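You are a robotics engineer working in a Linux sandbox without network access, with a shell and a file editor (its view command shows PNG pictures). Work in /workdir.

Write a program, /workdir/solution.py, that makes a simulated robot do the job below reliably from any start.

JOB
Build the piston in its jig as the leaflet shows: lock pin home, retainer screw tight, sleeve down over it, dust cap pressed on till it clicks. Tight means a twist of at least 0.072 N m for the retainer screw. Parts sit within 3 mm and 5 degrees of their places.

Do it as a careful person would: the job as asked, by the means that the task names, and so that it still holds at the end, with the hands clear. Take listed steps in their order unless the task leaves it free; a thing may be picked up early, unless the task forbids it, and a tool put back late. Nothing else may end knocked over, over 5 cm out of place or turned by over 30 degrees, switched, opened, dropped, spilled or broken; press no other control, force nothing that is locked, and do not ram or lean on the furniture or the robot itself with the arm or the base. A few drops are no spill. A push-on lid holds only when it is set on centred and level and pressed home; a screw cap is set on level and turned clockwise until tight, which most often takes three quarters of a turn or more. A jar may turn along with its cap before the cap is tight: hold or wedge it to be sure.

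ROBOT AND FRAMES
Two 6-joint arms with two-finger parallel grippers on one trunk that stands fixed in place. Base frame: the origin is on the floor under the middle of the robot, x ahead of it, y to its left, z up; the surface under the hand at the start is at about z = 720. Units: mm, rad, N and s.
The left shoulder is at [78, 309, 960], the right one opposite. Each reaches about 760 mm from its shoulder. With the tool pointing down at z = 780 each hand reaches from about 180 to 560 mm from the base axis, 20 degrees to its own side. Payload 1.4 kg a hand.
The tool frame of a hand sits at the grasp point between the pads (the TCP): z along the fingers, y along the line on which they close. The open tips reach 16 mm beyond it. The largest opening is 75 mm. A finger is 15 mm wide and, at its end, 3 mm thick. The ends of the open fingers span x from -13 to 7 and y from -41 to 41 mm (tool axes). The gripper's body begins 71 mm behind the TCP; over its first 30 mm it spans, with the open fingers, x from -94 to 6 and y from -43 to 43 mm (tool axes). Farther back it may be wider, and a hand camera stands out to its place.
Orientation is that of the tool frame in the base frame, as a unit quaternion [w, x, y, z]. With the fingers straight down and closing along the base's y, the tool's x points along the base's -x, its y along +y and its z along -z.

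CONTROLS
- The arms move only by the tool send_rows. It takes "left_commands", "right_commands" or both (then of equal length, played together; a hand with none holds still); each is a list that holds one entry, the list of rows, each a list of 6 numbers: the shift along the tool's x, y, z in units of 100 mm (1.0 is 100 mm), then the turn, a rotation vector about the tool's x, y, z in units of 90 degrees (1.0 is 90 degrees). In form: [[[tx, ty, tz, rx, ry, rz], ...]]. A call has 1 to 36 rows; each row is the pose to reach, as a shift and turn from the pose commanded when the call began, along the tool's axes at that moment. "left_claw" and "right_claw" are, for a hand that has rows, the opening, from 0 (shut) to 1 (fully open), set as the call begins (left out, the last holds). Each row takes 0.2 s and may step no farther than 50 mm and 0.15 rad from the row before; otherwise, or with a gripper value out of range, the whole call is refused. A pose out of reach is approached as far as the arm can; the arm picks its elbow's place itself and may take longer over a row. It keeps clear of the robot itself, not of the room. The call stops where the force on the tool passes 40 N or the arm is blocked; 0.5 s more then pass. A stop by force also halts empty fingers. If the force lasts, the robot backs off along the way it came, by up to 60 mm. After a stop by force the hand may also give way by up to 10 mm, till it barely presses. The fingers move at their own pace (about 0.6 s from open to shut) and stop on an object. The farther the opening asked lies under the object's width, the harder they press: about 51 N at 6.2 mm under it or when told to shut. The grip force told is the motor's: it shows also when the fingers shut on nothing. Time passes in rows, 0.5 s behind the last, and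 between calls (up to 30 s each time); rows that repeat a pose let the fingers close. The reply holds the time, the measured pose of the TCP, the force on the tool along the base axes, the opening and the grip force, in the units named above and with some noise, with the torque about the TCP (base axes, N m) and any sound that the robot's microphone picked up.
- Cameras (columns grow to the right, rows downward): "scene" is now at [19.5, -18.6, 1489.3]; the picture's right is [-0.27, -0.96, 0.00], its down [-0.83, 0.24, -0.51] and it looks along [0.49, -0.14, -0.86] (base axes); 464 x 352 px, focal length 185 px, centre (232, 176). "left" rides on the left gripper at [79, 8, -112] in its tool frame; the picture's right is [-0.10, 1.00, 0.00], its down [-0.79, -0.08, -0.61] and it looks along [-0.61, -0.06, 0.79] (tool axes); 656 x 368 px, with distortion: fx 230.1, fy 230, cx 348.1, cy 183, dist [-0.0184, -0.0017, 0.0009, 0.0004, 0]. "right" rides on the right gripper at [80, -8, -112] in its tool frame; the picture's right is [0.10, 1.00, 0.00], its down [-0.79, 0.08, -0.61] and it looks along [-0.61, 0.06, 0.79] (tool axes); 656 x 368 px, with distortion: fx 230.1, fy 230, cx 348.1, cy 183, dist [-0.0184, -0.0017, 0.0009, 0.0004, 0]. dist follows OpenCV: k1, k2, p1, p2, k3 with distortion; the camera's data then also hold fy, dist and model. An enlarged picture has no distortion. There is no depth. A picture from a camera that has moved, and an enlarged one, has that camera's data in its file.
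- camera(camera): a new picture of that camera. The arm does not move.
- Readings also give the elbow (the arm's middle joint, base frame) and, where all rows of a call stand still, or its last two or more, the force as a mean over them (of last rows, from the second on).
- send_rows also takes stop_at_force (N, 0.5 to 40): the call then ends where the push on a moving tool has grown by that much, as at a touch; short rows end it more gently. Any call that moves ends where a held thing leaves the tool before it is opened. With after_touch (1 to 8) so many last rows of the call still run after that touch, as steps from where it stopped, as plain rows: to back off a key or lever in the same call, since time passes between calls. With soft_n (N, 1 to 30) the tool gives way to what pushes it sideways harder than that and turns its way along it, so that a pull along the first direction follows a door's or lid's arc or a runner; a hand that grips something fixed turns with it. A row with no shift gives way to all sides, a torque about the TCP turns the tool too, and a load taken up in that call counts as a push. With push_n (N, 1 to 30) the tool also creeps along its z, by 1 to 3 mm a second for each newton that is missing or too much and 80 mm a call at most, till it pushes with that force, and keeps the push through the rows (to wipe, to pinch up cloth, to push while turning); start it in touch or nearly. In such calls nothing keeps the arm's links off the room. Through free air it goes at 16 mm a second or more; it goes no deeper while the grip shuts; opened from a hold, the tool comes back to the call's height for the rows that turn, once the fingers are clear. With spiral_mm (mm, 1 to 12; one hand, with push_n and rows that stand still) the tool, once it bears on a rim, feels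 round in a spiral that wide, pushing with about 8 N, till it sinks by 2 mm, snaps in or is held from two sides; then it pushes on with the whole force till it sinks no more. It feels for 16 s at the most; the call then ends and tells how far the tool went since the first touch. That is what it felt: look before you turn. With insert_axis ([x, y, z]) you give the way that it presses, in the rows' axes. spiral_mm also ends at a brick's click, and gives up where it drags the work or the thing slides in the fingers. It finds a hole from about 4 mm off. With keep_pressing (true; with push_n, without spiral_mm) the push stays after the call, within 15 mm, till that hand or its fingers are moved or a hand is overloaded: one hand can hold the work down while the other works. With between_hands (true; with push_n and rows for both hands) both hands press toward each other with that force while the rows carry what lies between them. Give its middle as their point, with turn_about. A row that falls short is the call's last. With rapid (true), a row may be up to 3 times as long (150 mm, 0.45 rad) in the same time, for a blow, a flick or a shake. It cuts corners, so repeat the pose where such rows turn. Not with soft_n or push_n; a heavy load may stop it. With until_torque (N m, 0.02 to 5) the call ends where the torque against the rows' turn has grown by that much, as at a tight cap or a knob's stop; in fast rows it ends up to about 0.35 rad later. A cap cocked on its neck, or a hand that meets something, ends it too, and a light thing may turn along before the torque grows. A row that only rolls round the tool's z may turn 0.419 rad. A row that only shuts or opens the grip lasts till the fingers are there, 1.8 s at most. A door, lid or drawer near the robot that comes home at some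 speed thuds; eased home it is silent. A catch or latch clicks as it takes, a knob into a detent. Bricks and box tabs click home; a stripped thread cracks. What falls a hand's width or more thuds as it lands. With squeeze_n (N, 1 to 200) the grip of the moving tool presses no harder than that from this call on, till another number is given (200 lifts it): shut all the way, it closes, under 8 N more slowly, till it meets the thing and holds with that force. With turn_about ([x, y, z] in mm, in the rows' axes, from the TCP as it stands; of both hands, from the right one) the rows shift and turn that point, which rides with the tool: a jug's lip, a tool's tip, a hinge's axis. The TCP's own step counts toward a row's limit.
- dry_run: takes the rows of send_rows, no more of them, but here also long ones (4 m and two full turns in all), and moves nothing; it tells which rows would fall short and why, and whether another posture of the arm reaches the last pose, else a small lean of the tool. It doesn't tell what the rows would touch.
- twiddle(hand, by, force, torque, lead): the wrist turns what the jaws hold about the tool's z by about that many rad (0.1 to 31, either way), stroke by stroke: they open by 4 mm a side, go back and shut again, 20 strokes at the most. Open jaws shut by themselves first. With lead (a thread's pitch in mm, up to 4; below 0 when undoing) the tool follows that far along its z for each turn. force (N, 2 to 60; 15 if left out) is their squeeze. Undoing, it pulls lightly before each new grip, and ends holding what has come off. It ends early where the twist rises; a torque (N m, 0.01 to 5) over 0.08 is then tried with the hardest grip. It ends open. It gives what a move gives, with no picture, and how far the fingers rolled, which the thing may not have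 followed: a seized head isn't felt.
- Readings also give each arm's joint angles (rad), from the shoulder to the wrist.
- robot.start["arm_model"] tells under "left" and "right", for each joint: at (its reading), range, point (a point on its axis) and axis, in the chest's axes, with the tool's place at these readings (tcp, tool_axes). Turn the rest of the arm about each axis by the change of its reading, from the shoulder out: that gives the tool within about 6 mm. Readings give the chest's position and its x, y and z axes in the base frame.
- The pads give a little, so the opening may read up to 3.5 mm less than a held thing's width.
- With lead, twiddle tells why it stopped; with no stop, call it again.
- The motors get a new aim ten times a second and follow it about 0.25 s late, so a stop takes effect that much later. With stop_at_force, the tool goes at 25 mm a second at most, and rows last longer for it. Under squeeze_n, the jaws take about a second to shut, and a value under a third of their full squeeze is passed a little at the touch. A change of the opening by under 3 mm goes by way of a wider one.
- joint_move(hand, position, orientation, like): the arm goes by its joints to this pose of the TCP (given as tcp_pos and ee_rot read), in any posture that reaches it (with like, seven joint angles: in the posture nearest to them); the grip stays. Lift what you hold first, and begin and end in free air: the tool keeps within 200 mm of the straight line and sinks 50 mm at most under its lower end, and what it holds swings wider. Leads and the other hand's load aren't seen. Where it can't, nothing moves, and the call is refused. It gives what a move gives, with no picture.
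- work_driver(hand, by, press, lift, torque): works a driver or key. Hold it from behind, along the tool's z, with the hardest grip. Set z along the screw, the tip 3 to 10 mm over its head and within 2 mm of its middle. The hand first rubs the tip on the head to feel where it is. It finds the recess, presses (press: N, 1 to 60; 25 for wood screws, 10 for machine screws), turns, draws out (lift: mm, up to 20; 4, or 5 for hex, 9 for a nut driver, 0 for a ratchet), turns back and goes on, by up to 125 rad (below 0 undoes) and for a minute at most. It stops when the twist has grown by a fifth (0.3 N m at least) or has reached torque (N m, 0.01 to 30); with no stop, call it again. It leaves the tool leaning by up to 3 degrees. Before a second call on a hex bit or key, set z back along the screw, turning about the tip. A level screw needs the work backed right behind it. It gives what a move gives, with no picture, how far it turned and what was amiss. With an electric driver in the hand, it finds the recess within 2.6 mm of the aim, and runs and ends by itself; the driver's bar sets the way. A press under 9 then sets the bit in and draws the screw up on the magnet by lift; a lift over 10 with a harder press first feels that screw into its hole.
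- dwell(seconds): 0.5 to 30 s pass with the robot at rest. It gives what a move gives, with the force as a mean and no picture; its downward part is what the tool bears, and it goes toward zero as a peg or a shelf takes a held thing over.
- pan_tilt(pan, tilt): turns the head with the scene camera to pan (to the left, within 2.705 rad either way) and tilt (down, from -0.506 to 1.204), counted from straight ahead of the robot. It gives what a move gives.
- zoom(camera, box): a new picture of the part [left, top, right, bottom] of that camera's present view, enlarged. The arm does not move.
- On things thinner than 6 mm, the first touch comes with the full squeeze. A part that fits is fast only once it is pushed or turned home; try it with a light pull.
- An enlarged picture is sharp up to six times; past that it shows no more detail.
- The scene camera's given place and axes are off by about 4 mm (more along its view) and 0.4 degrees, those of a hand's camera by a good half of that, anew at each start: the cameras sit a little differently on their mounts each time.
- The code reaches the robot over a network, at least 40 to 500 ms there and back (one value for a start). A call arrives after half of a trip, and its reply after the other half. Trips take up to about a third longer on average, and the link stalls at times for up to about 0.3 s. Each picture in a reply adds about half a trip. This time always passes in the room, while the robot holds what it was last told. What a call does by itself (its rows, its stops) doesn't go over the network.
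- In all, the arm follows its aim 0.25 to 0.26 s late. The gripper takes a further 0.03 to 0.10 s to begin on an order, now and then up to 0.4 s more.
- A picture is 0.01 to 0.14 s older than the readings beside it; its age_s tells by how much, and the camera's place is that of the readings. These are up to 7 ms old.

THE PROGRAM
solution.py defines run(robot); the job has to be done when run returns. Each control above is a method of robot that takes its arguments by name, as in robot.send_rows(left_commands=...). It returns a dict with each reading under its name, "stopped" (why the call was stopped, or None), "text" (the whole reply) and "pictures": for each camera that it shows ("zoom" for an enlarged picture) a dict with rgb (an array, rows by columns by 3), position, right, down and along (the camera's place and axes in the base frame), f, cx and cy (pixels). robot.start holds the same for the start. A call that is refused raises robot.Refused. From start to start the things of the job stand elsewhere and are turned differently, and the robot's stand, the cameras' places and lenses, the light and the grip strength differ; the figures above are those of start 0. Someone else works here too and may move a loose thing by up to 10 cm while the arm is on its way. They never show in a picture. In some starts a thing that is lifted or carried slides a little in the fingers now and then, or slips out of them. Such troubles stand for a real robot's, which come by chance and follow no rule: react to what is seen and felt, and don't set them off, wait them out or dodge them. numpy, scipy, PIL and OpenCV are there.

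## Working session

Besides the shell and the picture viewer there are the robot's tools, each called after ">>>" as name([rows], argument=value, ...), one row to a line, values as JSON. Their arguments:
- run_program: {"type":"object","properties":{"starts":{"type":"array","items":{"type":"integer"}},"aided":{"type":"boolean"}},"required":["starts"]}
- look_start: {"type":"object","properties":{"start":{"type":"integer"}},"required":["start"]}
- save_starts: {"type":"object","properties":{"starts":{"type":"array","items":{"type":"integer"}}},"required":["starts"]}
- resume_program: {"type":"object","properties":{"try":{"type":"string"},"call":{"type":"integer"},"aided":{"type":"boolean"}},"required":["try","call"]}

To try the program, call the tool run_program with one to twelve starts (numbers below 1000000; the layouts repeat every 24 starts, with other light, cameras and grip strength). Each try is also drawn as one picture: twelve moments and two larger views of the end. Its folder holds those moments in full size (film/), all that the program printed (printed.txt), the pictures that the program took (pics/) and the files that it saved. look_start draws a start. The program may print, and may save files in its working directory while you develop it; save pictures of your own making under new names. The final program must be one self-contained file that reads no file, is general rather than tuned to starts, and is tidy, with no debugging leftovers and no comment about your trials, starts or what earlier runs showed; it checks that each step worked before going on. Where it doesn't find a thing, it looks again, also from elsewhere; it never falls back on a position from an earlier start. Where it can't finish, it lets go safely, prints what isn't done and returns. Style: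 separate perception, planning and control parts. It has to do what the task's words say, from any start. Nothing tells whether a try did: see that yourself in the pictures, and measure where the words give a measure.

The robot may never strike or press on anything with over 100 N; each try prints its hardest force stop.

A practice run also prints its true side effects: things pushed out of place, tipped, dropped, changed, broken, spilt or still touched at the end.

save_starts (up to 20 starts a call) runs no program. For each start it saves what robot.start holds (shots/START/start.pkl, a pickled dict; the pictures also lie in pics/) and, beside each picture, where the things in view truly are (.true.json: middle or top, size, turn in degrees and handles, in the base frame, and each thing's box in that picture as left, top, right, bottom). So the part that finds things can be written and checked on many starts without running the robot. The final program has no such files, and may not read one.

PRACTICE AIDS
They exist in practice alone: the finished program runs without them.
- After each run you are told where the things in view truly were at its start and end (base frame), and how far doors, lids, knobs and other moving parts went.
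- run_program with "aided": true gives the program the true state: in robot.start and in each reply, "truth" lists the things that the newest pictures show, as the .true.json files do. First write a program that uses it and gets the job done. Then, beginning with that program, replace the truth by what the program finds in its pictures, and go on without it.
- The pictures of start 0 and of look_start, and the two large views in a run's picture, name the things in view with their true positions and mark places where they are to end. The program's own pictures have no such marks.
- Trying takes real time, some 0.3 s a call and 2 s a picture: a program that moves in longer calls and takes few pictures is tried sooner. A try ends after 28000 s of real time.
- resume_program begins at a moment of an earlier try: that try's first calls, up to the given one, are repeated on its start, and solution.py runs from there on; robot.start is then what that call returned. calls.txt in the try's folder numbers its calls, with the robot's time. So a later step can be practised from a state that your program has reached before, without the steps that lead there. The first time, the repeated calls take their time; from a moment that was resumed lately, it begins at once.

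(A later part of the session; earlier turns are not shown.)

```bash
cd /workdir; cat src/70_job.py src/41_grasps.py
```

```text
# ======================================================================================================
# The job
# ======================================================================================================

class Job:
    """Mounts the parts one after the other, and looks after each try whether it worked."""

    TRIES = 6

    def __init__(self, robot):
        self.cell = Cell(robot)
        self.bench, self.eyes = self.cell.bench, self.cell.eyes
        self.handling = Handling(self.cell)
        self.troubles = (Trouble, robot.Refused)
        self.finishes = {"pin": self.push_pin, "screw": self.tighten_screw, "cap": self.press_cap}

    def mount(self, part):
        upset = False
        for _ in range(self.TRIES):
            try:
                if upset:
                    self.recover(part)
                upset = False
                if self.work_on(part):
                    self.bench.mount(part)
                    return
            except self.troubles as trouble:
                print(f"{part.name}: {trouble}")
                upset = True
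        raise Trouble(f"the {part.name} is not home after {self.TRIES} tries")

    def work_on(self, part):
        """Does what is still to be done for a part; gives whether it is then home."""
        finish = self.finishes.get(part.name)
        if not (self.bench.has_entered(part) if finish else self.bench.is_home(part)):
            move = self.handling.fetch(part)
            arms = Insertion(self.cell, move).carry_out()
            self.handling.let_go(move.arm, move.hold.width + 10)
            self.eyes.inspect(arms, part)
        if finish and not (self.bench.has_entered(part) and finish(part)):
            return False
        return self.bench.is_home(part)

    def recover(self, part):
        """Frees the hands, and looks at the seat if the part may be there."""
        fell, seat = self.handling.free_hands(), self.bench.seat(part)
        if fell is not None and norm(np.cross(fell - seat[:3, 3], seat[:3, 2])) < 25:
            self.bench.poses[part.name] = seat
        if self.bench.misfit(part)[1] < 25 and self.bench.misfit(part)[0] < part.entry + 20:
            self.look_at(part, [])

    def look_at(self, part, arms):
        """Measures a part at its seat with the given hands, where they are, and with the others from the side."""
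        target = place(self.bench.poses[part.name], part.shown / 2)
        for arm in [arm for arm in self.cell.arms if arm not in arms]:
            arms = arms + self.cell.watch(arm, target, [part.name, part.on])
        self.eyes.inspect(arms, part)

    def push_pin(self, part):
        self.look_at(part, [push_home(self.cell, part, 15, False)])
        return True

    def tighten_screw(self, part):
        Tightening(self.cell).carry_out()
        return True

    def press_cap(self, part):
        arm = push_home(self.cell, part, 30, True)
        clicked = arm.clicked
        self.look_at(part, [arm])
        return clicked

    def withdraw(self):
        """Leaves the bench with empty hands."""
        for step in (self.handling.free_hands, self.handling.free_hands, self.cell.park_both):
            try:
                step()
            except self.troubles as trouble:
                print(f"While drawing the hands back: {trouble}")


def run(robot):
    job = Job(robot)
    try:
        job.cell.wake()
        for part in PARTS.values():
            job.mount(part)
    except job.troubles as trouble:
        print(f"Giving up: {trouble}")
    job.withdraw()
    missing = [name for name in PARTS if name not in job.bench.mounted]
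    print(f"Not done: {', '.join(missing)}" if missing else "The piston is built.")
def raised(T, height):
    """The tool's pose moved as straight up as it can be without a step toward either jaw."""
    jaws = T[..., :3, 1]
    return shift(height * unit(Z - jaws[..., 2:] * jaws)) @ T


class Move:
    """A hand's grasp on a part (the tool in the part's frame), and the pose in which it sets the part down."""

    def __init__(self, part, arm, hold, spare, grasp, goal, cost):
        self.part, self.arm, self.hold, self.grasp, self.goal, self.cost = part, arm, hold, grasp, goal, cost
        self.opening = min(OPEN, hold.width + spare)
        self.seats = False


class GraspPlanner:
    """Chooses hand and grasp so that a part can be both picked up and put where it has to go."""

    LIFT = 30.0

    def __init__(self, planner):
        self.planner, self.bench = planner, planner.bench

    @staticmethod
    def ease(arm, poses, level=6.0):
        """How awkward each of the tool's poses is for the arm; infinite out of reach or down on the table."""
        q = arm.kinematics.solve(poses)
        slack = arm.kinematics.slack(q)
        corners = np.array([[80, 0, -115, 1], [-90, 30, -55, 1], [-90, -30, -55, 1]])
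        cost = 0.25 / np.maximum(slack, 0.01) + 0.6 * q[..., 4] ** 2 + 0.1 * q[..., 5] ** 2
        cost += level * poses[..., 2, 1] ** 2 + 0.8 * (1 + poses[..., 2, 2])
        return np.where((slack > 0.08) & ((poses[..., 2, :] @ corners.T).min(-1) > TABLE + 8), cost, np.inf)

    @staticmethod
    def leverage(poses, seat):
        """How far the soft wrist stands beside the axis of a seat, in units of half the hand's length."""
        return norm(place(inv(seat) @ poses, [-44, 0, -240])[:, :2], axis=1) / 120

    def with_room(self, arm, cost, poses, opening, needed, but=()):
        """Adds to the costs what it takes to be in these poses with the jaws so far open."""
        cost, some = cost.copy(), np.isfinite(cost)
        if some.any():
            room = self.planner.clearance(arm, arm.model.solve(poses[some], 1), opening, np.zeros((0, 4)), but, True)
            cost[some] += np.where(room > needed, 2 / np.maximum(room - needed + 1, 1), np.inf)
        return cost

    def pick_costs(self, arm, hold, part, T, spare):
        poses, opening = T @ hold.grasps, min(OPEN, hold.width + spare)
        cost = self.with_room(arm, self.ease(arm, poses), poses, opening, 0.3)
        cost = self.with_room(arm, cost, poses, hold.width, 0.3, [part.name])
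        for lift in (0.3 * self.LIFT, self.LIFT):
            cost = self.with_room(arm, cost, raised(poses, lift), opening, 0.3)
        return cost

    def seat_costs(self, arm, hold, part, seat):
        skin = place(part.before(seat, part.entry + 14), KINDS[part.name].shape.skin)
        if not hold.seats or any(p.distance(skin).min() < 8 for p in self.bench.prisms([part.name, *self.bench.mounted])):
            return np.full(len(hold.grasps), np.inf)
        poses, above = (part.before(seat, distance) @ hold.grasps for distance in (part.short, part.entry + 14))
        cost = (self.ease(arm, poses) + self.ease(arm, above)) / 2
        cost += (0.1 + part.force / 16) * self.leverage(poses, seat) ** 2
        cost = self.with_room(arm, cost, poses, hold.width + 10, 2, [part.name])
        return self.with_room(arm, cost, above, hold.width, 6, [part.name])

    def costs(self, method, part, *arguments):
        return {(arm, hold): method(arm, hold, part, *arguments) for arm in self.planner.arms for hold in part.holds}

    @staticmethod
    def link(part, first, second, spare, goal):
        """The best move with the costs first at the one end and second at the other."""
        moves = []
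        for arm, hold in first:
            total = first[arm, hold] + hold.least_alike(second[arm, hold])
            a = total.argmin()
            b = np.where(hold.alike == hold.alike[a], second[arm, hold], np.inf).argmin()
            moves.append(Move(part, arm, hold, spare, hold.grasps[a], goal @ hold.grasps[b] @ inv(hold.grasps[a]), total[a]))
        return min(moves, key=lambda move: move.cost)

    def best_move(self, part):
        """The move that seats a part or, if that is awkward, lays it out better."""
        seat = self.bench.seat(part)
        seats = self.costs(self.seat_costs, part, seat)
        moves = []
        for spare, penalty in ((18, 0), (11, 1.5), (7, 4)):
            picks = self.costs(self.pick_costs, part, self.bench.poses[part.name], spare)
            new = [self.link(part, picks, seats, spare, seat)]
            new[0].seats = True
            if min([new[0].cost + penalty] + [move.cost for move in moves]) > 9:
                new += self.lay_outs(part, spare, picks, seats)
            for move in new:
                move.cost += penalty
            moves = sorted(moves + new, key=lambda move: move.cost)
            if moves[0].cost < 11:
                break
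        return moves[0]

    def choose(self, part):
        """The next move toward seating a part; it may take another part out of the way."""
        bench, move = self.bench, self.best_move(part)
        places = np.array([bench.middle(part.name), part.before(bench.seat(part), part.entry)[:3, 3]])
        for other in PARTS.values():
            if move.cost < 13 or other is part or other.name in bench.mounted or other.name not in bench.poses:
                continue
            if norm(places - bench.middle(other.name), axis=1).min() < 170:
                kept = bench.poses.pop(other.name)
                freed = self.best_move(part).cost
                bench.poses[other.name] = kept
                if freed < min(move.cost - 6, 1e3):
                    picks = self.costs(self.pick_costs, other, kept, 15)
                    asides = self.lay_outs(other, 15, picks, picks)
                    if asides:
                        return min(asides, key=lambda aside: aside.cost)
        if not np.isfinite(move.cost):
            raise Trouble(f"no hand can get at the {part.name}")
        return move

    def choose_push(self, part, seat):
        """The hand, and the pose of its shut fingers on the part, that push it home with the least strain on the wrist."""
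        moves, now = [], self.bench.poses[part.name]
        poses = seat @ part.push.grasps
        for arm in self.planner.arms:
            cost = self.ease(arm, poses, 1.0) + 2 * self.leverage(poses, seat) ** 2
            cost[cost > np.sort(cost)[150]] = np.inf
            cost = self.with_room(arm, cost, poses, 0, 6, [part.name])
            cost = self.with_room(arm, cost, part.before(now, 3) @ part.push.grasps, 0, 2)
            cost = self.with_room(arm, cost, part.before(now, 12) @ part.push.grasps, 0, 6)
            moves.append(Move(part, arm, part.push, 0, part.push.grasps[cost.argmin()], seat, cost.min()))
        move = min(moves, key=lambda move: move.cost)
        if not np.isfinite(move.cost):
            raise Trouble(f"no hand can push the {part.name}")
        return move

    def choose_stroke(self, seat, arms, steps):
        """A hand, and its poses along an easy clockwise stroke about the screw, of up to so many steps of 10 degrees."""
        headings, best = np.arange(180, -181, -10) * DEG, (-np.inf, None, None)
        for arm in arms:
            toward = bearing(seat[:3, 3] - arm.kinematics.base)
            for grasp in TURNING:
                poses = shift(seat[:3, 3]) @ spin(Z, toward + headings) @ grasp
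                cost = self.with_room(arm, self.ease(arm, poses), shift(3 * Z) @ poses, 22, 2, ["screw"])
                cost += 3 * angle_between(grasp[:3, 2], -Z)
                for a, b in itertools.combinations(range(len(poses)), 2):
                    if 3 <= b - a <= steps and (b - a) / 2 - cost[a:b + 1].max() > best[0]:
                        best = (b - a) / 2 - cost[a:b + 1].max(), arm, poses[a:b + 1]
        if best[1] is None:
            raise Trouble("no hand can turn the screw")
        return best[1:]

    def free_spots(self, part, count=6):
        """Spots on the table with room for a part and a hand; later parts keep out of the pin's way to the jig."""
        x, y = grid(np.arange(300, 540, 20.0), np.arange(-300, 301, 20.0))
        spots = np.c_[x, y, np.full(len(x), TABLE + 10)]
        prisms = self.bench.prisms([part.name])
        if part.name not in ("rod", "pin"):
            prisms.append(Prism(self.bench.poses["jig"] @ shift(-150 * X), [150, 80, 50]))
        room = np.min([prism.distance(spots) for prism in prisms], 0) - KINDS[part.name].radius
        merit, chosen = np.where(room > 12, np.minimum(room, 60) - abs(y) / 15 - abs(x - 400) / 8, -np.inf), []
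        while len(chosen) < count and np.isfinite(merit).any():
            chosen.append(spots[merit.argmax()])
            merit[norm(spots - chosen[-1], axis=1) < 75] = -np.inf
        return chosen

    def lay_outs(self, part, spare, picks, seats):
        """Moves to free spots, with the cost of going on from there to the seat added."""
        kind, kept = KINDS[part.name], self.bench.poses[part.name]
        picks = {key: cost for key, cost in picks.items() if np.isfinite(cost).any()}
        seats = {key: cost for key, cost in seats.items() if np.isfinite(cost).any()}
        poses = np.array([T for spot in self.free_spots(part) for rest in kind.stable
                          for T in kind.lying(rest, spot, np.arange(0, 360, 30 if abs(rest[2, 2]) < 0.99 else 360) * DEG)])
        if not (picks and seats and len(poses)):
            return []

        def estimate(costs):
            totals = []
            for (arm, hold), cost in costs.items():
                cost = hold.least_alike(cost)
                some = np.isfinite(cost)
                totals.append((self.ease(arm, poses[:, None] @ hold.grasps[some]) + cost[some]).min(1))
            return np.min(totals, 0)

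        moves = []
        for T in poses[np.argsort(estimate(picks) + np.minimum(estimate(seats), 30))[:12]]:
            self.bench.poses[part.name] = T
            move = self.link(part, picks, {key: self.pick_costs(*key, part, T, spare) for key in picks}, spare, T)
            if np.isfinite(move.cost):
                again = {key: self.pick_costs(*key, part, T, 18) for key in seats}
                move.cost += min(self.link(part, seats, again, spare, T).cost, 30)
                moves.append(move)
            if len(moves) == 3:
                break
        self.bench.poses[part.name] = kept
        return moves
```

```bash
cd /workdir; cat src/40_planner.py src/32_eyes.py
```

```text
# ======================================================================================================
# Planning
# ======================================================================================================

LEVERS = np.array([500, 500, 400, 280, 280, 170])
ROOM = [Prism(shift([0, 0, 700]), [165, 450, 200]), Prism(shift([0, 0, 1200]), [60, 60, 400], 60),
        Prism(shift([900, 0, 900]), [100, 900, 400])]
FAR = 60.0


class Planner:
    """Finds postures and ways that keep the arms clear of the things, of the room and of each other."""

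    def __init__(self, bench, arms):
        self.bench, self.arms = bench, arms
        self.random = np.random.default_rng(0)

    def load_balls(self, arm):
        if arm.load is None:
            return np.zeros((0, 4))
        skin = place(arm.grip, self.bench.shapes[arm.load].skin)
        return np.c_[skin, np.ones(len(skin))][::1 + len(skin) // 60]

    def taken_up_by(self, arm):
        """The balls that cover an arm where it is and where it is about to go."""
        spots, sizes = arm.model.balls(np.array([arm.posture, *arm.reserved]), arm.width, self.load_balls(arm))
        return spots.reshape(-1, 3), np.tile(sizes, len(spots))

    def clearance(self, arm, q, opening=None, extra=None, but=(), alone=False):
        """For each posture, the least distance of arm, hand and load from all but the things in but (up to FAR)."""
        q = np.atleast_2d(q)
        least = np.full(len(q), -FAR)
        ok = self.within_range(arm, q)
        if ok.any():
            centres, radii = arm.model.balls(q[ok], arm.width if opening is None else opening,
                                             self.load_balls(arm) if extra is None else extra)
            gaps = np.minimum(centres[..., 2] - TABLE - radii, FAR)
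            radii = np.broadcast_to(radii, gaps.shape)
            squares = (centres ** 2).sum(-1)
            for prism in self.bench.prisms(but) + ROOM:
                middle = prism.pose[:3, 3]
                near = squares - 2 * centres @ middle + middle @ middle < (norm(prism.half) + radii + gaps) ** 2
                near[:, :3] = False
                if near.any():
                    gaps[near] = np.minimum(gaps[near], prism.distance(centres[near]) - radii[near])
            least[ok] = gaps.min(1)
            if not alone:
                spots, sizes = self.taken_up_by(arm.other)
                apart = np.sqrt(abs(squares[..., None] - 2 * centres @ spots.T + (spots ** 2).sum(1)))
                least[ok] = np.minimum(least[ok], (apart - sizes - radii[..., None]).min((1, 2)) - 10)
        return least

    @staticmethod
    def within_range(arm, q, slack=0.04):
        return arm.kinematics.slack(q) > slack

    def route(self, arm, goal, margin=25.0):
        """Postures that lead to the goal; close to both ends the margin shrinks to what is there."""
        ends = np.array([arm.posture, goal])
        poses, room = arm.model.tool(ends), self.clearance(arm, ends)
        nodes = np.vstack([ends, self.stopovers(arm, poses, margin)])
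        lengths = norm((nodes[:, None] - nodes) * LEVERS, axis=2) + 30
        checked = set()
        for _ in range(150):
            total, previous = dijkstra(lengths, indices=0, return_predecessors=True)
            if total[1] > 1e6:
                break
            stops = [1]
            while stops[0]:
                stops.insert(0, previous[stops[0]])
            for a, b in zip(stops, stops[1:]):
                if (a, b) not in checked:
                    q = np.linspace(nodes[a], nodes[b], int(lengths[a, b] / 14) + 2)
                    away = norm(arm.model.tool(q)[:, None, :3, 3] - poses[:, :3, 3], axis=2)
                    if (self.clearance(arm, q) < np.minimum(margin, (room - 1.5 + 0.25 * away).min(1))).any():
                        lengths[a, b] = lengths[b, a] = 1e7
                        break
                    checked.add((a, b))
            else:
                return nodes[stops[1:]]
        if margin > 15:
            return self.route(arm, goal, 14.0)
        raise Trouble(f"no free way for the {arm.side} arm")

    def stopovers(self, arm, ends, margin):
        """Free postures above and behind both ends of a way, and scattered between them."""
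        random, count = self.random, 150
        inward = unit((arm.kinematics.base - ends[:, :3, 3]) * [1, 1, 0])
        near = [shift(up * Z + back * inward[i]) @ ends[i] for i in (0, 1) for up, back in
                ((30, 0), (60, 0), (110, 0), (180, 0), (40, 40), (90, 60), (160, 90), (0, 60), (30, 130))]
        near += [T @ shift(-back * Z) for T in ends for back in (40, 90)]
        poses = between(ends[0], ends[1], count - 1)
        poses[:, :3, :3] = rotation(np.outer(random.normal(0, 0.4, count), Z)) @ poses[:, :3, :3]
        poses[:, :3, 3] += random.normal(0, 90, (count, 3)) + 60 * Z + 70 * inward.mean(0)
        q = arm.model.solve(np.vstack([near, poses]), 1)
        needed = np.r_[np.full(len(near), min(margin, 8)), np.full(count, margin + 5)]
        return q[self.clearance(arm, q) > needed][:70]

    def viewpoints(self, arm, target, distances, margin=25.0, lift=(12, 26), but=(), count=1500):
        """Free postures, and their cameras' places, from which the hand's camera sees a target past its fingers."""
        random = self.random
        wrist = random.uniform([-1.5, -1.0, -1.9], [0.3, 1.0, 1.9], (count, 3))
        R = spin(Z, bearing(target - arm.kinematics.base)) @ spin(Y, wrist[:, 0]) @ spin(X, wrist[:, 1]) @ spin(Z, wrist[:, 2]) @ DOWN
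        aside, up = random.uniform(-0.3, 0.3, count), random.uniform(*lift, count) * DEG
        seen_at = unit(np.c_[aside, -np.tan(up), np.ones(count)]) * random.uniform(*distances, (count, 1))
        q = arm.model.solve(shift(target) @ R @ shift(-place(arm.model.mount, seen_at)), 1)
        q = q[self.within_range(arm, q, 0.1)]
        q = q[self.clearance(arm, q) > margin]
        eyes = (arm.model.tool(q) @ arm.model.mount)[:, :3, 3]
        clear = self.in_sight(arm, eyes, target, but)
        return q[clear], eyes[clear]

    def lookout(self, arm, target, but):
        """A posture from which a hand sees the target from low down and across the other hand's line of sight."""
        across = bearing(arm.other.camera[:3, 3] - target)
        for margin in (30, 18):
            q, eyes = self.viewpoints(arm, target, (165, 260), margin, but=but, count=3000)
            if len(q):
                way = unit(eyes - target)
                cost = 2 * np.cos(bearing(way) - across) ** 2 + 6 * (way[:, 2] - 0.42) ** 2 + norm(eyes - target, axis=1) / 120
                cost += 2 * np.maximum(way[:, 0] - 0.2, 0) + 0.15 / arm.kinematics.slack(q)
                return q[cost.argmin()]
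        return None

    def overlook(self, target):
        """The hand, and its posture, that sees a spot on the table most nearly from above; None for both if there is none."""
        best = (0.4, None, None)
        for arm in self.arms:
            q, eyes = self.viewpoints(arm, target, (220, 330), 35)
            steep = unit(eyes - target)[:, 2] - 0.03 / arm.kinematics.slack(q)
            if len(q) and steep.max() > best[0]:
                best = steep.max(), arm, q[steep.argmax()]
        return best[1:]

    def in_sight(self, arm, eyes, target, but=(), beam=6.0):
        """From which of the eyes neither a thing nor the other arm stands before the target."""
        ways = unit(eyes - target)
        lines = target + ways[:, None] * np.arange(12, 150, 8)[:, None]
        clear = np.ones(len(eyes), bool)
        for prism in self.bench.prisms(but):
            clear &= prism.distance(lines).min(1) > 2
        other = arm.other
        spots, sizes = other.model.balls(other.posture, other.width)
        along = np.clip(ways @ (spots - target).T, 0, norm(eyes - target, axis=1)[:, None])
        gaps = norm(target + along[..., None] * ways[:, None] - spots, axis=2) - sizes
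        return clear & ((gaps > np.minimum(beam, 0.2 * along)) | (along < 4)).all(1)
class Eyes:
    """Takes the pictures and turns them into views of the bench."""

    def __init__(self, robot, bench, arms):
        self.robot, self.bench, self.arms = robot, bench, arms
        self.head = None
        self.refuted = []

    def screens(self):
        """All that can stand in a camera's way."""
        hands = [(hand_shape(round(arm.width)), arm.tool) for arm in self.arms]
        loads = [(self.bench.shapes[arm.load], arm.tool @ arm.grip) for arm in self.arms if arm.load]
        return self.bench.things() + hands + loads

    def zoom(self, camera, box):
        return self.robot.zoom(camera=camera, box=[int(round(b)) for b in box])["pictures"]["zoom"]

    def face_bench(self, pan):
        self.robot.pan_tilt(pan=pan, tilt=1.0)
        picture = self.robot.camera(camera="scene")["pictures"]["scene"]
        self.head = View(picture["rgb"], picture["f"], (picture["cx"], picture["cy"]), camera_pose(picture))

    def overview(self, columns):
        """The bench as the head sees it, put together from enlarged pictures."""
        uv = self.head.project(np.array([[x, y, TABLE] for x in AREA[:, 0] for y in AREA[:, 1]]))
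        top, bottom = self.head.project(np.array([[700, 0, TABLE + 170], [AREA[0, 0], 0, TABLE]]))[:, 1]
        width = int(np.ceil(0.88 * np.ptp(uv[:, 0]) / columns / 29)) * 29
        height = width * 22 // 29
        rows = int(np.ceil((bottom - top) / height - 0.25))
        left, top = int(uv[:, 0].mean() - columns * width / 2), int(min(top, (top + bottom - rows * height) / 2 + 4))
        tiles = [[self.zoom("scene", [u, v, u + width, v + height]) for u in left + width * np.arange(columns)]
                 for v in top + height * np.arange(rows)]
        first = tiles[0][0]
        rgb = np.vstack([np.hstack([tile["rgb"] for tile in row]) for row in tiles])
        return View(rgb, first["f"], (first["cx"], first["cy"]), self.head.pose)

    def survey(self, names):
        """Looks for the things anew with the head's camera; gives the view."""
        view = self.overview(3)
        leaflet = find_leaflet(view)
        if leaflet and "leaflet" not in self.bench.poses:
            self.bench.add("leaflet", *leaflet)
        self.pick_out(view, names)
        self.bench.turn_board()
        return view

    def pick_out(self, view, names):
        """Finds the things in a view; places where a closer look has shown none count for less."""
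        bench = self.bench
        for name in names:
            bench.poses.pop(name, None)
        for name in names:
            kind, view.screens = KINDS[name], self.screens()
            spare = [thing for thing in view.screens if thing[0] is not bench.shapes["board"] or name not in PEDESTALS]
            fits = find(view, kind, spare)
            for fit, (refuted, point) in itertools.product(fits, self.refuted):
                if refuted == name and norm(place(fit.pose, kind.middle) - point) < 15:
                    fit.score *= 0.6
            best = max(fits, key=lambda f: f.score, default=None)
            if best and best.score > kind.least:
                bench.poses[name] = best.pose

    def refute(self, name):
        """Notes that a thing is not where it was believed to be."""
        self.refuted.append((name, self.bench.middle(name)))
        del self.bench.poses[name]

    def look(self, arm, centre, radius):
        """An enlarged view of a ball from a hand's camera."""
        pose, lens = arm.camera, arm.lens
        local = place(inv(pose), centre)
        if local[2] < 0.3 * norm(local):
            raise Trouble(f"the {arm.side} camera does not face what it should see")
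        middle = np.array([lens["cx"], lens["cy"]]) + lens["f"] * local[:2] / local[2]
        half = lens["size"] * np.clip(lens["f"] * radius * norm(local) / local[2] ** 2 / lens["size"][1], 1 / 12, 0.5)
        middle = np.clip(middle, half, lens["size"] - half)
        picture = self.zoom(arm.side, np.r_[middle - half, middle + half])
        arm.read_camera(picture)
        view = View(picture["rgb"], picture["f"], (picture["cx"], picture["cy"]), arm.camera)
        view.screens = self.screens()
        return view

    def fit_mount(self, arm):
        """Finds where the camera sits on the hand from its picture of the open fingers."""
        fingers, mount = hand_shape(round(arm.width)), arm.model.mount
        view = self.look(arm, place(arm.tool, [0, 0, 4]), 36)
        view.pose, view.screens = mount, []
        fits = [Fit([view], fingers, T, belief(T, 2, 0.004, mount[:3, 3])) for T in slide(view, fingers, HERE[None], 7)]
        if fits and fits[0].edges > 0.3:
            arm.model.mount = inv(fits[0].pose) @ mount
        return bool(fits) and fits[0].edges > 0.3

    def sight_jig(self, arm, reach):
        """Teaches the arm's model with one picture of the jig, which may show up to reach mm off its place."""
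        shape, jig = self.bench.shapes["jig"], self.bench.poses["jig"]
        view = self.look(arm, place(jig, 35 * Z), 72 + reach)
        turned = shift(jig[:3, 3]) @ spin(view.pose[:3, 2], np.array([0, -1, 1]) * reach * 0.1 * DEG) @ frame(jig[:3, :3])
        fits = [Fit([view], shape, T, belief(T, 15, 0.1), WIDE)
                for T in slide(view, shape, turned, reach)[:2]]
        fit = max(fits, key=lambda f: f.score, default=None)
        if fit is None or fit.edges < 0.42:
            return False
        arm.model.learn(arm.posture, jig @ inv(fit.pose) @ view.pose, jig, fit.information)
        return True

    def register(self, arm, view):
        """Sets a view, and the arm that took it, true on the jig."""
        shape, jig = self.bench.shapes["jig"], self.bench.poses["jig"]
        turn = adjoint(frame(jig[:3, :3].T))
        prior = np.linalg.inv(turn @ arm.model.doubt(arm.posture, jig[:3, 3], 3) @ turn.T)
        fits = [Fit([view], shape, jig, prior)]
        if fits[0].edges < 0.55:
            fits += [Fit([view], shape, T, prior, anchor=jig) for T in slide(view, shape, jig[None], 14)]
        fit = max(fits, key=lambda f: f.edges)
        if fit.edges < 0.35:
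            raise Trouble(f"the {arm.side} camera does not make out the jig")
        view.pose = jig @ inv(fit.pose) @ view.pose
        arm.model.set_true(arm.posture, view.pose @ inv(arm.model.mount))
        view.screens = self.screens()
        return fit

    def examine(self, arm, name, reach=12.0):
        """Finds a loose thing anew in a hand's picture, within reach of where it is believed to lie."""
        kind, T, middle = KINDS[name], self.bench.poses[name], self.bench.middle(name)
        view = self.look(arm, middle, kind.radius + reach)
        turns = np.arange(-21, 22, 3) * DEG if len(kind.headings(T)) > 1 else np.zeros(1)
        fits = [settle_on(view, kind, shift(middle) @ spin(Z, turns) @ shift(-middle) @ T, reach, height=4)]
        if not fits[0] or fits[0].score < 0.55:
            fits += [settle_on(view, kind, kind.lying(rest, middle, kind.headings(rest)), reach, height=4)
                     for rest in kind.rests]
        fit = max(filter(None, fits), key=lambda f: f.score, default=None)
        if fit is None or fit.score < 0.3:
            return False
        sunk = shift((middle - place(fit.pose, kind.middle)) * Z)
        arm.model.set_true(arm.posture, sunk @ arm.tool)
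        self.bench.poses[name] = sunk @ fit.pose
        return True

    def fit_load(self, arm, views, shifts, turns):
        """Fits what a hand holds; it may have slid, or turned about the line between the pads."""
        shape, T = self.bench.shapes[arm.load], arm.tool @ arm.grip
        pinch = place(inv(arm.grip), 9 * Z)

        def fit_from(start):
            return Fit(views, shape, start, belief(start, shifts, turns, pinch, arm.tool), WIDE)

        def merit(fit):
            return fit.score - 0.4 / len(views) ** 2 * angle_between(fit.pose[:3, 2], T[:3, 2])

        fits = [fit_from(T)]
        if fits[0].worst < 0.42 or len(views) == 1:
            pivots = arm.tool @ shift(9 * Z) @ spin(Y, np.arange(-30, 31, 3) * DEG) @ shift(-9 * Z) @ arm.grip
            fits += [fit_from(start) for view in views for start in slide(view, shape, pivots, 8)[:3]]
        return max(fits, key=merit)

    def check_grip(self, arm):
        """Measures how a part sits in the hand."""
        kind = KINDS[arm.load]
        view = self.look(arm, place(arm.tool @ arm.grip, kind.middle), kind.radius + 6)
        fit = self.fit_load(arm, [view], np.array([2.5, 0.7, 2.5]), np.array([0.04, 0.08, 0.04]))
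        if fit.edges > 0.3:
            arm.grip = inv(arm.tool) @ fit.pose
        return fit.edges > 0.3

    def set_true(self, arm, toward=None):
        """Sets an arm true on a picture of the jig, which reaches out toward a point; gives whether that worked."""
        jig = place(self.bench.poses["jig"], 35 * Z)
        toward = jig if toward is None else toward
        try:
            self.register(arm, self.look(arm, (jig + toward) / 2, 60 + norm(jig - toward) / 2))
        except Trouble:
            return False
        return True

    def views_of(self, arms, point, radius):
        """Views of a ball near the jig from the hands that can be set true on the jig."""
        views = [self.look(arm, point, radius) for arm in arms if self.set_true(arm, point)]
        if not views:
            raise Trouble("no camera makes out the jig")
        for view in views:
            view.screens = self.screens()
        return views

    def fit_seated(self, name, views):
        """Refines the place of a part that is known to sit level in its seat."""
        T = self.bench.poses[name]
        fit = Fit(views, self.bench.shapes[name], T, belief(T, np.array([0.5, 0.5, 0.15]), np.array([0.002, 0.002, 0.01])))
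        if fit.edges > 0.4:
            self.bench.poses[name] = fit.pose
        return fit

    def inspect(self, arms, part):
        """Measures a part that is believed to be at or near its seat; forgets its place if it is not there."""
        kind, T, seat = KINDS[part.name], self.bench.poses[part.name], self.bench.seat(part)
        views = self.views_of(arms, place(T, part.shown), min(kind.radius, 35) + 10)
        starts = [T, seat @ spin(Z, bearing((inv(seat) @ T)[:3, 0]))]
        starts += [start for view in views for start in slide(view, kind.shape, T[None], 8)]
        fit = max((Fit(views, kind.shape, start, belief(start, 1.5, 0.03), WIDE) for start in starts), key=lambda f: f.score)
        if fit.score > 0.22:
            self.bench.poses[part.name] = fit.pose
        else:
            del self.bench.poses[part.name]
        return fit

    def gauge_screw(self, arms):
        """Where the screw's seat is now, and how high its head stands over it."""
        bench, screw = self.bench, PARTS["screw"]
        views = self.views_of(arms, bench.seat(screw)[:3, 3], 30)
        T = bench.poses["retainer"]
        starts = [T] + [start for view in views for start in slide(view, bench.shapes["retainer"], T[None], 5, True)]
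        prior = belief(T, np.array([2, 2, 0.4]), 0.01)
        fit = max((Fit(views, bench.shapes["retainer"], start, prior) for start in starts), key=lambda f: f.edges)
        seat = shift(place(fit.pose if fit.edges > 0.35 else T, screw.seat[:3, 3]))
        prior = belief(seat, np.array([0.2, 0.2, 1]), 0.01)
        fit = max((Fit(views, bench.shapes["screw"], shift(height * Z) @ seat, prior) for height in np.arange(0, 6, 0.8)),
                  key=lambda f: f.edges)
        if fit.edges < 0.25:
            raise Trouble("the screw is not to be seen in its hole")
        bench.poses["screw"] = fit.pose
        return seat, (fit.pose - seat)[2, 3]

    def measure(self, arm, observers, part):
        """Measures where a held part is, and the thing that it goes onto, from two sides."""
        T, kind = arm.tool @ arm.grip, KINDS[part.name]
        size = min(kind.radius, 45)
        views = self.views_of([arm, *observers], place(T, part.tip + unit(kind.middle - part.tip) * 0.5 * size), size + 16)
        if part.on != "jig":
            self.fit_seated(part.on, views)
        fit = self.fit_load(arm, views, 1.5, 0.04)
        if fit.edges < 0.3:
            raise Trouble(f"the {part.name} is not to be seen in the hand")
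        arm.grip = inv(arm.tool) @ fit.pose
```

```bash
cd /workdir; cat src/30_vision.py src/31_find.py
```

```text
# ======================================================================================================
# Perception
# ======================================================================================================

# colour: typical RGB, spread of the hue, spread of the brightness (both on a log scale)
COLOURS = {
    "mat": ((51, 83, 63), 0.09, 0.8),
    "orange": ((135, 72, 40), 0.2, 0.6),
    "blue": ((52, 60, 78), 0.12, 0.7),
    "red": ((145, 25, 30), 0.3, 0.7),
    "brown": ((72, 48, 30), 0.15, 0.6),
    "yellow": ((165, 125, 12), 0.3, 0.7),
    "white": ((165, 163, 160), 0.1, 0.3),
    "grey": ((120, 121, 121), 0.1, 0.45),
    "dark": ((44, 46, 46), 0.1, 0.5),
}
WAYS = 12
CHANNEL = {name: WAYS + i for i, name in enumerate([*COLOURS, "metal"])}


def log_colour(rgb):
    level = np.log(np.asarray(rgb, np.float32) + 25)
    brightness = level.mean(-1, keepdims=True)
    return brightness, level - brightness


def likeness(rgb, colour):
    """How much each pixel looks like that colour, from 0 to 1."""
    if colour == "metal":
        return 1 - likeness(rgb, "mat") - np.minimum(likeness(rgb, "red"), 1 - likeness(rgb, "mat"))
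    typical, hue_spread, spread = COLOURS[colour]
    (brightness, hue), (level, shade) = log_colour(rgb), log_colour(typical)
    return np.exp(-0.5 * (((hue - shade) ** 2).sum(-1) / hue_spread ** 2 + ((brightness - level)[..., 0] / spread) ** 2))


class View:
    """An undistorted picture and the pose of its camera (x right, y down, z ahead)."""

    def __init__(self, rgb, focal, centre, pose):
        self.rgb, self.focal, self.centre, self.pose = rgb, focal, np.array(centre) - 0.5, pose
        self.size = np.array(rgb.shape[1::-1])
        brightness, hue = log_colour(cv2.GaussianBlur(rgb.astype(np.float32), (0, 0), 0.9))
        self.image = np.ascontiguousarray(brightness + 2 * hue)
        self.screens = []
        self.maps = {}

    @property
    def eye(self):
        return self.pose[:3, 3]

    def pixels(self, local):
        return self.centre + self.focal * local[..., :2] / np.maximum(local[..., 2:], 1)

    def project(self, points):
        return self.pixels((points - self.eye) @ self.pose[:3, :3])

    def inside(self, uv, border=2):
        return ((uv > border) & (uv < self.size - 1 - border)).all(-1)

    def depth(self, points):
        return (points - self.eye) @ self.pose[:3, 2]

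    def ray(self, uv):
        flat = (np.asarray(uv, float) - self.centre) / self.focal
        return unit(flat @ self.pose[:3, :2].T + self.pose[:3, 2])

    def at_height(self, uv, z):
        ray = self.ray(uv)
        return self.eye + ray * (z - self.eye[2]) / np.minimum(ray[..., 2:], -0.02)

    def around(self, point, radius):
        """The part of the picture that shows a ball; None if it is out of sight."""
        uv, half = self.project(point), radius * self.focal / max(self.depth(point), radius)
        low, high = np.maximum(uv - half, 0).astype(int), np.minimum(uv + half, self.size).astype(int)
        if self.depth(point) < 30 or (high - low).min() < 16:
            return None
        part = View(self.rgb[low[1]:high[1], low[0]:high[0]], self.focal, self.centre + 0.5 - low, self.pose)
        part.screens = [(shape, T) for shape, T in self.screens if part.silhouette([(shape, T)], 4).any()]
        return part

    def screened(self, points, but=None):
        hidden = np.zeros(len(points), bool)
        for shape, T in self.screens:
            if shape is not but:
                back = inv(T)
                hidden |= shape.hides(place(back, self.eye), place(back, points))
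        return hidden

    def silhouette(self, things, scale=1):
        mask = np.zeros(np.round(self.size[::-1] / scale).astype(int), np.uint8)
        for shape, T in things:
            for hull in shape.hulls:
                corners = place(T, hull.corners)
                if self.depth(corners).min() > 5:
                    outline = np.clip(self.project(corners) / scale, -9999, 9999).round().astype(np.int32)
                    cv2.fillConvexPoly(mask, cv2.convexHull(outline), 1)
        return mask

    def outline(self, shape, T):
        """The edge points of a shape that face the camera: point, pixel, normal, weight, and whether in sight."""
        M = inv(self.pose) @ T
        eye = inv(M)[:3, 3]
        rows = shape.edges(eye)
        local = place(M, rows[:, :3])
        uv = self.pixels(local)
        run = self.pixels(local + 0.1 * rows[:, 3:6] @ M[:3, :3].T) - uv
        keep = (rows[:, 6] > 0) & (local[:, 2] > 20) & (norm(run, axis=1) * local[:, 2] / self.focal > 0.02)
        keep &= ~shape.hides(eye, rows[:, :3])
        points, uv = rows[keep, :3], uv[keep]
        in_sight = self.inside(uv) & ~self.screened(place(T, points), shape)
        return points, uv, unit(run[keep, ::-1]) * [-1, 1], rows[keep, 6], in_sight

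    def spots(self, shape, T):
        """The pixels and colours of the coloured surfaces that are in sight."""
        points = place(T, shape.spots)
        uv = self.project(points)
        keep = ~shape.hides(place(inv(T), self.eye), shape.spots) & self.inside(uv) & ~self.screened(points, shape)
        return uv[keep], np.array(shape.spot_colours, str)[keep]

    def seek(self, uv, normals, reach):
        """For each pixel: how far along its normal the likeliest edge lies, and how strong it is."""
        steps = np.arange(-np.ceil(reach) - 2, np.ceil(reach) + 2.1, 0.5)
        profile = 0
        for aside in (-1.5, 0, 1.5):
            at = (uv + aside * normals[:, ::-1] * [1, -1])[:, None] + steps[:, None] * normals[:, None]
            profile += cv2.remap(self.image, at.astype(np.float32), None, cv2.INTER_LINEAR, None, cv2.BORDER_REPLICATE)
        slope = norm(profile[:, 2:] - profile[:, :-2], axis=2) / 3
        before, middle, after, steps = slope[:, :-2], slope[:, 1:-1], slope[:, 2:], steps[2:-2]
        merit = np.sqrt(np.minimum(middle, 0.25)) * np.exp(-(steps / reach) ** 2) * (middle >= after) * (middle > before)
        best = np.arange(len(uv)), merit.argmax(1)
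        a, b, c = before[best], middle[best], after[best]
        between_steps = np.clip(0.5 * (a - c) / np.minimum(a - 2 * b + c, -1e-9), -0.5, 0.5)
        return steps[best[1]] + 0.5 * between_steps, b * (merit[best] > 0)

    def evidence(self, scale):
        """Coarse maps, one for edges of each direction and one for each colour."""
        if scale not in self.maps:
            size = tuple(np.round(self.size / scale).astype(int))
            image, rgb = (cv2.resize(a, size, interpolation=cv2.INTER_AREA) for a in (self.image, self.rgb))
            gx, gy = cv2.Sobel(image, -1, 1, 0) / 8, cv2.Sobel(image, -1, 0, 1) / 8
            xx, yy, xy = (gx * gx).sum(2), (gy * gy).sum(2), (gx * gy).sum(2)
            maps = []
            for a in np.arange(WAYS) * np.pi / WAYS:
                across = np.maximum(np.cos(a) ** 2 * xx + np.sin(a) ** 2 * yy + np.sin(2 * a) * xy, 0)
                clean = np.maximum(np.sqrt(across) - np.sqrt(np.maximum(xx + yy - across, 0)), 0)
                maps.append(cv2.dilate(np.float32(clean / (clean + 0.04)), np.ones((2, 2), np.uint8)))
            self.maps[scale] = np.array(maps + [likeness(rgb, colour) for colour in CHANNEL], np.float32)
        return self.maps[scale]


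def slide(view, shape, poses, reach, level=False, spare=()):
    """Slides each pose across the picture by up to reach mm to where it matches best; the best come first.

    With level, a pose keeps its height. The silhouettes of the things in spare count for little.
    """
    middle = shape.skin.mean(0)
    density = view.focal / max(np.median(view.depth(place(poses, middle))), 30)
    scale = int(np.clip(round(density * shape.gap * 0.8), 1, 8))
    span = int(np.ceil(min(reach * density / scale, 60)))
    maps = view.evidence(scale)
    if spare:
        maps = maps * (1 - 0.8 * cv2.dilate(view.silhouette(spare, scale), np.ones((3, 3)))).astype(np.float32)
    pad = 2 * span + 1
    maps = np.pad(maps, ((0, 0), (pad, pad), (pad, pad)), constant_values=0.15)
    windows = np.lib.stride_tricks.sliding_window_view(maps, (pad, pad), (1, 2))
    found = []
    for T in poses:
        _, uv, normals, weights, in_sight = view.outline(shape, T)
        spots, colours = view.spots(shape, T)
        if in_sight.sum() < 10:
            continue
        unseen = weights[~in_sight].sum() / weights.sum()
        some = np.flatnonzero(in_sight)[::1 + in_sight.sum() // 160]
        channels = np.r_[np.round(bearing(normals[some]) * WAYS / np.pi) % WAYS, [CHANNEL[c] for c in colours]]
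        shares = np.r_[weights[some] / weights[some].sum(), np.full(len(spots), 0.35 / max(len(spots), 1))]
        cells = np.round((np.vstack([uv[some], spots]) + 0.5) / scale).astype(int) + span + 1
        scores = np.tensordot(shares.astype(np.float32), windows[channels.astype(int), cells[:, 1], cells[:, 0]], 1)
        centre = place(T, middle)
        pixel = view.project(centre) + (np.array(np.unravel_index(scores.argmax(), scores.shape)[::-1]) - span) * scale
        goal = view.at_height(pixel, centre[2]) if level else view.eye + view.ray(pixel) * norm(centre - view.eye)
        found.append((scores.max() * (1 - 0.4 * unseen), shift(goal - centre) @ T))
    return [T for _, T in sorted(found, key=lambda item: -item[0])]


def belief(T, shifts, turns, middle=(0, 0, 0), axes=HERE):
    """What is known of a pose, as the information on its twist, from its spreads along and about the given axes."""
    to_axes = adjoint(frame(axes[:3, :3].T @ T[:3, :3]) @ shift(-np.asarray(middle)))
    return to_axes.T @ np.diag(np.r_[shifts * np.ones(3), turns * np.ones(3)] ** -2.0) @ to_axes


NEAR, WIDE = (8, 6, 4, 3, 2.5, 2), (14, 11, 8, 6, 4, 3, 2.5, 2)


class Fit:
    """A shape drawn onto the edges of one or more views: its pose, how well it matches, and how sure that is."""

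    def __init__(self, views, shape, T, prior, reaches=NEAR, anchor=None):
        anchor = T if anchor is None else anchor
        self.information = np.zeros((6, 6))
        for reach in reaches:
            matches = [m for m in (self.match(view, shape, T, reach) for view in views) if m]
            for _ in range(2):
                terms = [self.normal_equations(T, reach, *m) for m in matches]
                self.information = sum((t[0] for t in terms), np.zeros((6, 6)))
                pull = sum(t[1] for t in terms) - prior @ untwist(inv(anchor) @ T)
                T = T @ twist(np.linalg.solve(self.information + prior, pull))
        self.pose = T
        verdicts = np.array([self.judge(view, shape, T) for view in views])
        (self.edges, self.colour, self.seen), self.worst = verdicts.mean(0), verdicts[:, 0].min()
        self.score = self.edges * (0.4 + 0.6 * self.colour) * (0.6 + 0.4 * self.seen)

    @staticmethod
    def match(view, shape, T, reach):
        points, uv, normals, weights, ok = view.outline(shape, T)
        if ok.sum() >= 5:
            offsets, strength = view.seek(uv[ok], normals[ok], reach)
            weights = weights[ok] * strength / (strength + 0.04)
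            return view, points[ok], uv[ok] + offsets[:, None] * normals[ok], normals[ok], weights

    @staticmethod
    def normal_equations(T, reach, view, points, pixels, normals, weights):
        M = inv(view.pose) @ T
        local = place(M, points)
        miss = ((pixels - view.pixels(local)) * normals).sum(1)
        lever = np.c_[normals, -(normals * local[:, :2]).sum(1) / local[:, 2]] * view.focal / local[:, 2:] @ M[:3, :3]
        J = np.c_[lever, np.cross(points, lever)]
        weights = 0.25 * weights / (1 + (miss / (0.35 * reach)) ** 2) ** 2
        return J.T @ (J * weights[:, None]), J.T @ (weights * miss)

    @staticmethod
    def judge(view, shape, T):
        """The share of edges that are there, of colours that are right, and of the outline that is in sight."""
        _, uv, normals, weights, ok = view.outline(shape, T)
        if ok.sum() < 10:
            return 0, 0, 0
        offsets, strength = view.seek(uv[ok], normals[ok], 2.5)
        slack = np.clip(0.2 * view.focal / view.depth(T[:3, 3]), 0.7, 1.5)
        edges = np.average(strength / (strength + 0.02) * np.exp(-0.5 * (offsets / slack) ** 2), weights=weights[ok])
        spots, colours = view.spots(shape, T)
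        rgb = view.rgb[tuple(spots.round().astype(int).T[::-1])]
        right = [np.minimum(1, 2 * likeness(rgb[colours == c], c)).sum() for c in set(colours)]
        return edges, (sum(right) + 0.5) / (len(spots) + 1), weights[ok].sum() / weights.sum()
AREA = np.array([[190, -560], [770, 450]])


def coloured_spots(view, kind, spare):
    """Spots on the table where the thing's colour shows outside the things in spare, the richest first."""
    mask = np.uint8(likeness(cv2.GaussianBlur(view.rgb, (0, 0), 0.7), kind.colour) > (0.75 if kind.colour == "metal" else 0.5))
    mask &= 1 - cv2.dilate(view.silhouette(spare), np.ones((5, 5)))
    mask = cv2.morphologyEx(mask, cv2.MORPH_OPEN, np.ones((2, 2)))
    if kind.colour == "metal":
        _, labels, sizes, centres = cv2.connectedComponentsWithStats(mask)
        across = np.maximum(sizes[:, 2], sizes[:, 3]) * view.depth(view.at_height(centres, TABLE)) / view.focal
        mask &= (across < 2 * kind.radius + 90)[labels]
    height = TABLE + place(kind.rests[0], kind.middle)[2]
    points = view.at_height(np.argwhere(mask)[:, ::-1], height)
    points = points[((points[:, :2] > AREA[0]) & (points[:, :2] < AREA[1])).all(1)]
    areas = (view.depth(points) / view.focal) ** 2
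    spots = []
    while len(points) and len(spots) < 12:
        cells = np.unique(points[:, :2] // kind.radius, axis=0, return_inverse=True)[1]
        spot = points[cells == np.bincount(cells, areas).argmax()].mean(0)
        for _ in range(3):
            near = norm(points - spot, axis=1) < 1.1 * kind.radius
            spot = points[near].mean(0)
        if areas[near].sum() > 0.08 * kind.radius ** 2:
            spots.append(spot)
        points, areas = points[~near], areas[~near]
    return spots


def settle_on(view, kind, poses, reach, spare=(), height=1.5):
    """The best fit of a thing that lies near one of the poses, or None."""
    middle = place(poses[0], kind.middle)
    view = view.around(middle, kind.radius + reach + 10)
    best = None
    if view is not None:
        for T in slide(view, kind.shape, poses, reach, True, spare)[:4]:
            lean = 0.012 if abs(T[2, 2]) > 0.99 else 0.12
            prior = belief(T, np.array([8, 8, height]), np.array([lean, lean, 0.15]), kind.middle)
            fit = Fit([view], kind.shape, T, prior, WIDE if view.focal > 3 * view.depth(middle) else NEAR)
            if best is None or fit.score > best.score:
                best = fit
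    return best


def stands_free(view, shape, T):
    """The share of a thing's surroundings in the picture that is bare mat or a known thing."""
    own = view.silhouette([(shape, T)])
    around = cv2.dilate(own, np.ones((15, 15))) > cv2.dilate(own, np.ones((7, 7)))
    known = cv2.dilate(view.silhouette(view.screens), np.ones((7, 7)))[around]
    return np.mean((likeness(view.rgb[around], "mat") > 0.3) | (known > 0)) if around.any() else 0


def find(view, kind, spare, rests=None):
    """The places in a view where a thing may lie, as fits, the likeliest first."""
    fits = []
    for spot in coloured_spots(view, kind, spare):
        for rest in rests or kind.rests:
            fit = settle_on(view, kind, kind.lying(rest, spot, kind.headings(rest)), max(8, 0.7 * kind.radius), spare)
            if fit:
                fit.score *= min(1, 0.1 + 1.2 * stands_free(view, kind.shape, fit.pose))
                fits.append(fit)
        if fits and max(f.score for f in fits) > 0.58 and kind.radius > 20:
            break
    distinct = []
    for fit in sorted(fits, key=lambda f: -f.score):
        middle = place(fit.pose, kind.middle)
        if fit.score > kind.least and all(norm(middle - place(f.pose, kind.middle)) > 15 for f in distinct):
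            distinct.append(fit)
    return distinct


def find_leaflet(view):
    """The leaflet as a block that leans on its lower edge, and its pose; None if it is not in the picture."""
    brightness, hue = log_colour(view.rgb)
    paper = np.uint8((brightness[..., 0] > np.log(115)) & (norm(hue, axis=2) < 0.2))
    table = np.zeros_like(paper)
    corners = np.array([[x, y, TABLE] for x, y in ((550, -560), (850, -560), (850, 520), (550, 520))])
    cv2.fillConvexPoly(table, view.project(corners).round().astype(np.int32), 1)
    paper = cv2.morphologyEx(paper & table, cv2.MORPH_CLOSE, np.ones((5, 5)))
    for outline in sorted(cv2.findContours(paper, cv2.RETR_EXTERNAL, cv2.CHAIN_APPROX_NONE)[0], key=cv2.contourArea)[:-5:-1]:
        corners = view.at_height(cv2.approxPolyDP(cv2.convexHull(outline), 4, True)[:, 0], TABLE)
        for a, b in sorted(zip(corners, np.roll(corners, 1, 0)), key=lambda side: side[0][0] + side[1][0]):
            if abs(a[1] - b[1]) > max(220, 2 * abs(a[0] - b[0])):
                half = norm(a - b) / 2 + 10
                shape = Shape(30)
                shape.block([-6, -half, -5], [40, half, 300])
                heading = bearing(np.cross((a - b) * np.sign(a[1] - b[1]), Z))
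                return shape, shift((a + b) / 2) @ spin(Z, heading) @ spin(Y, 0.1)
    return None
```

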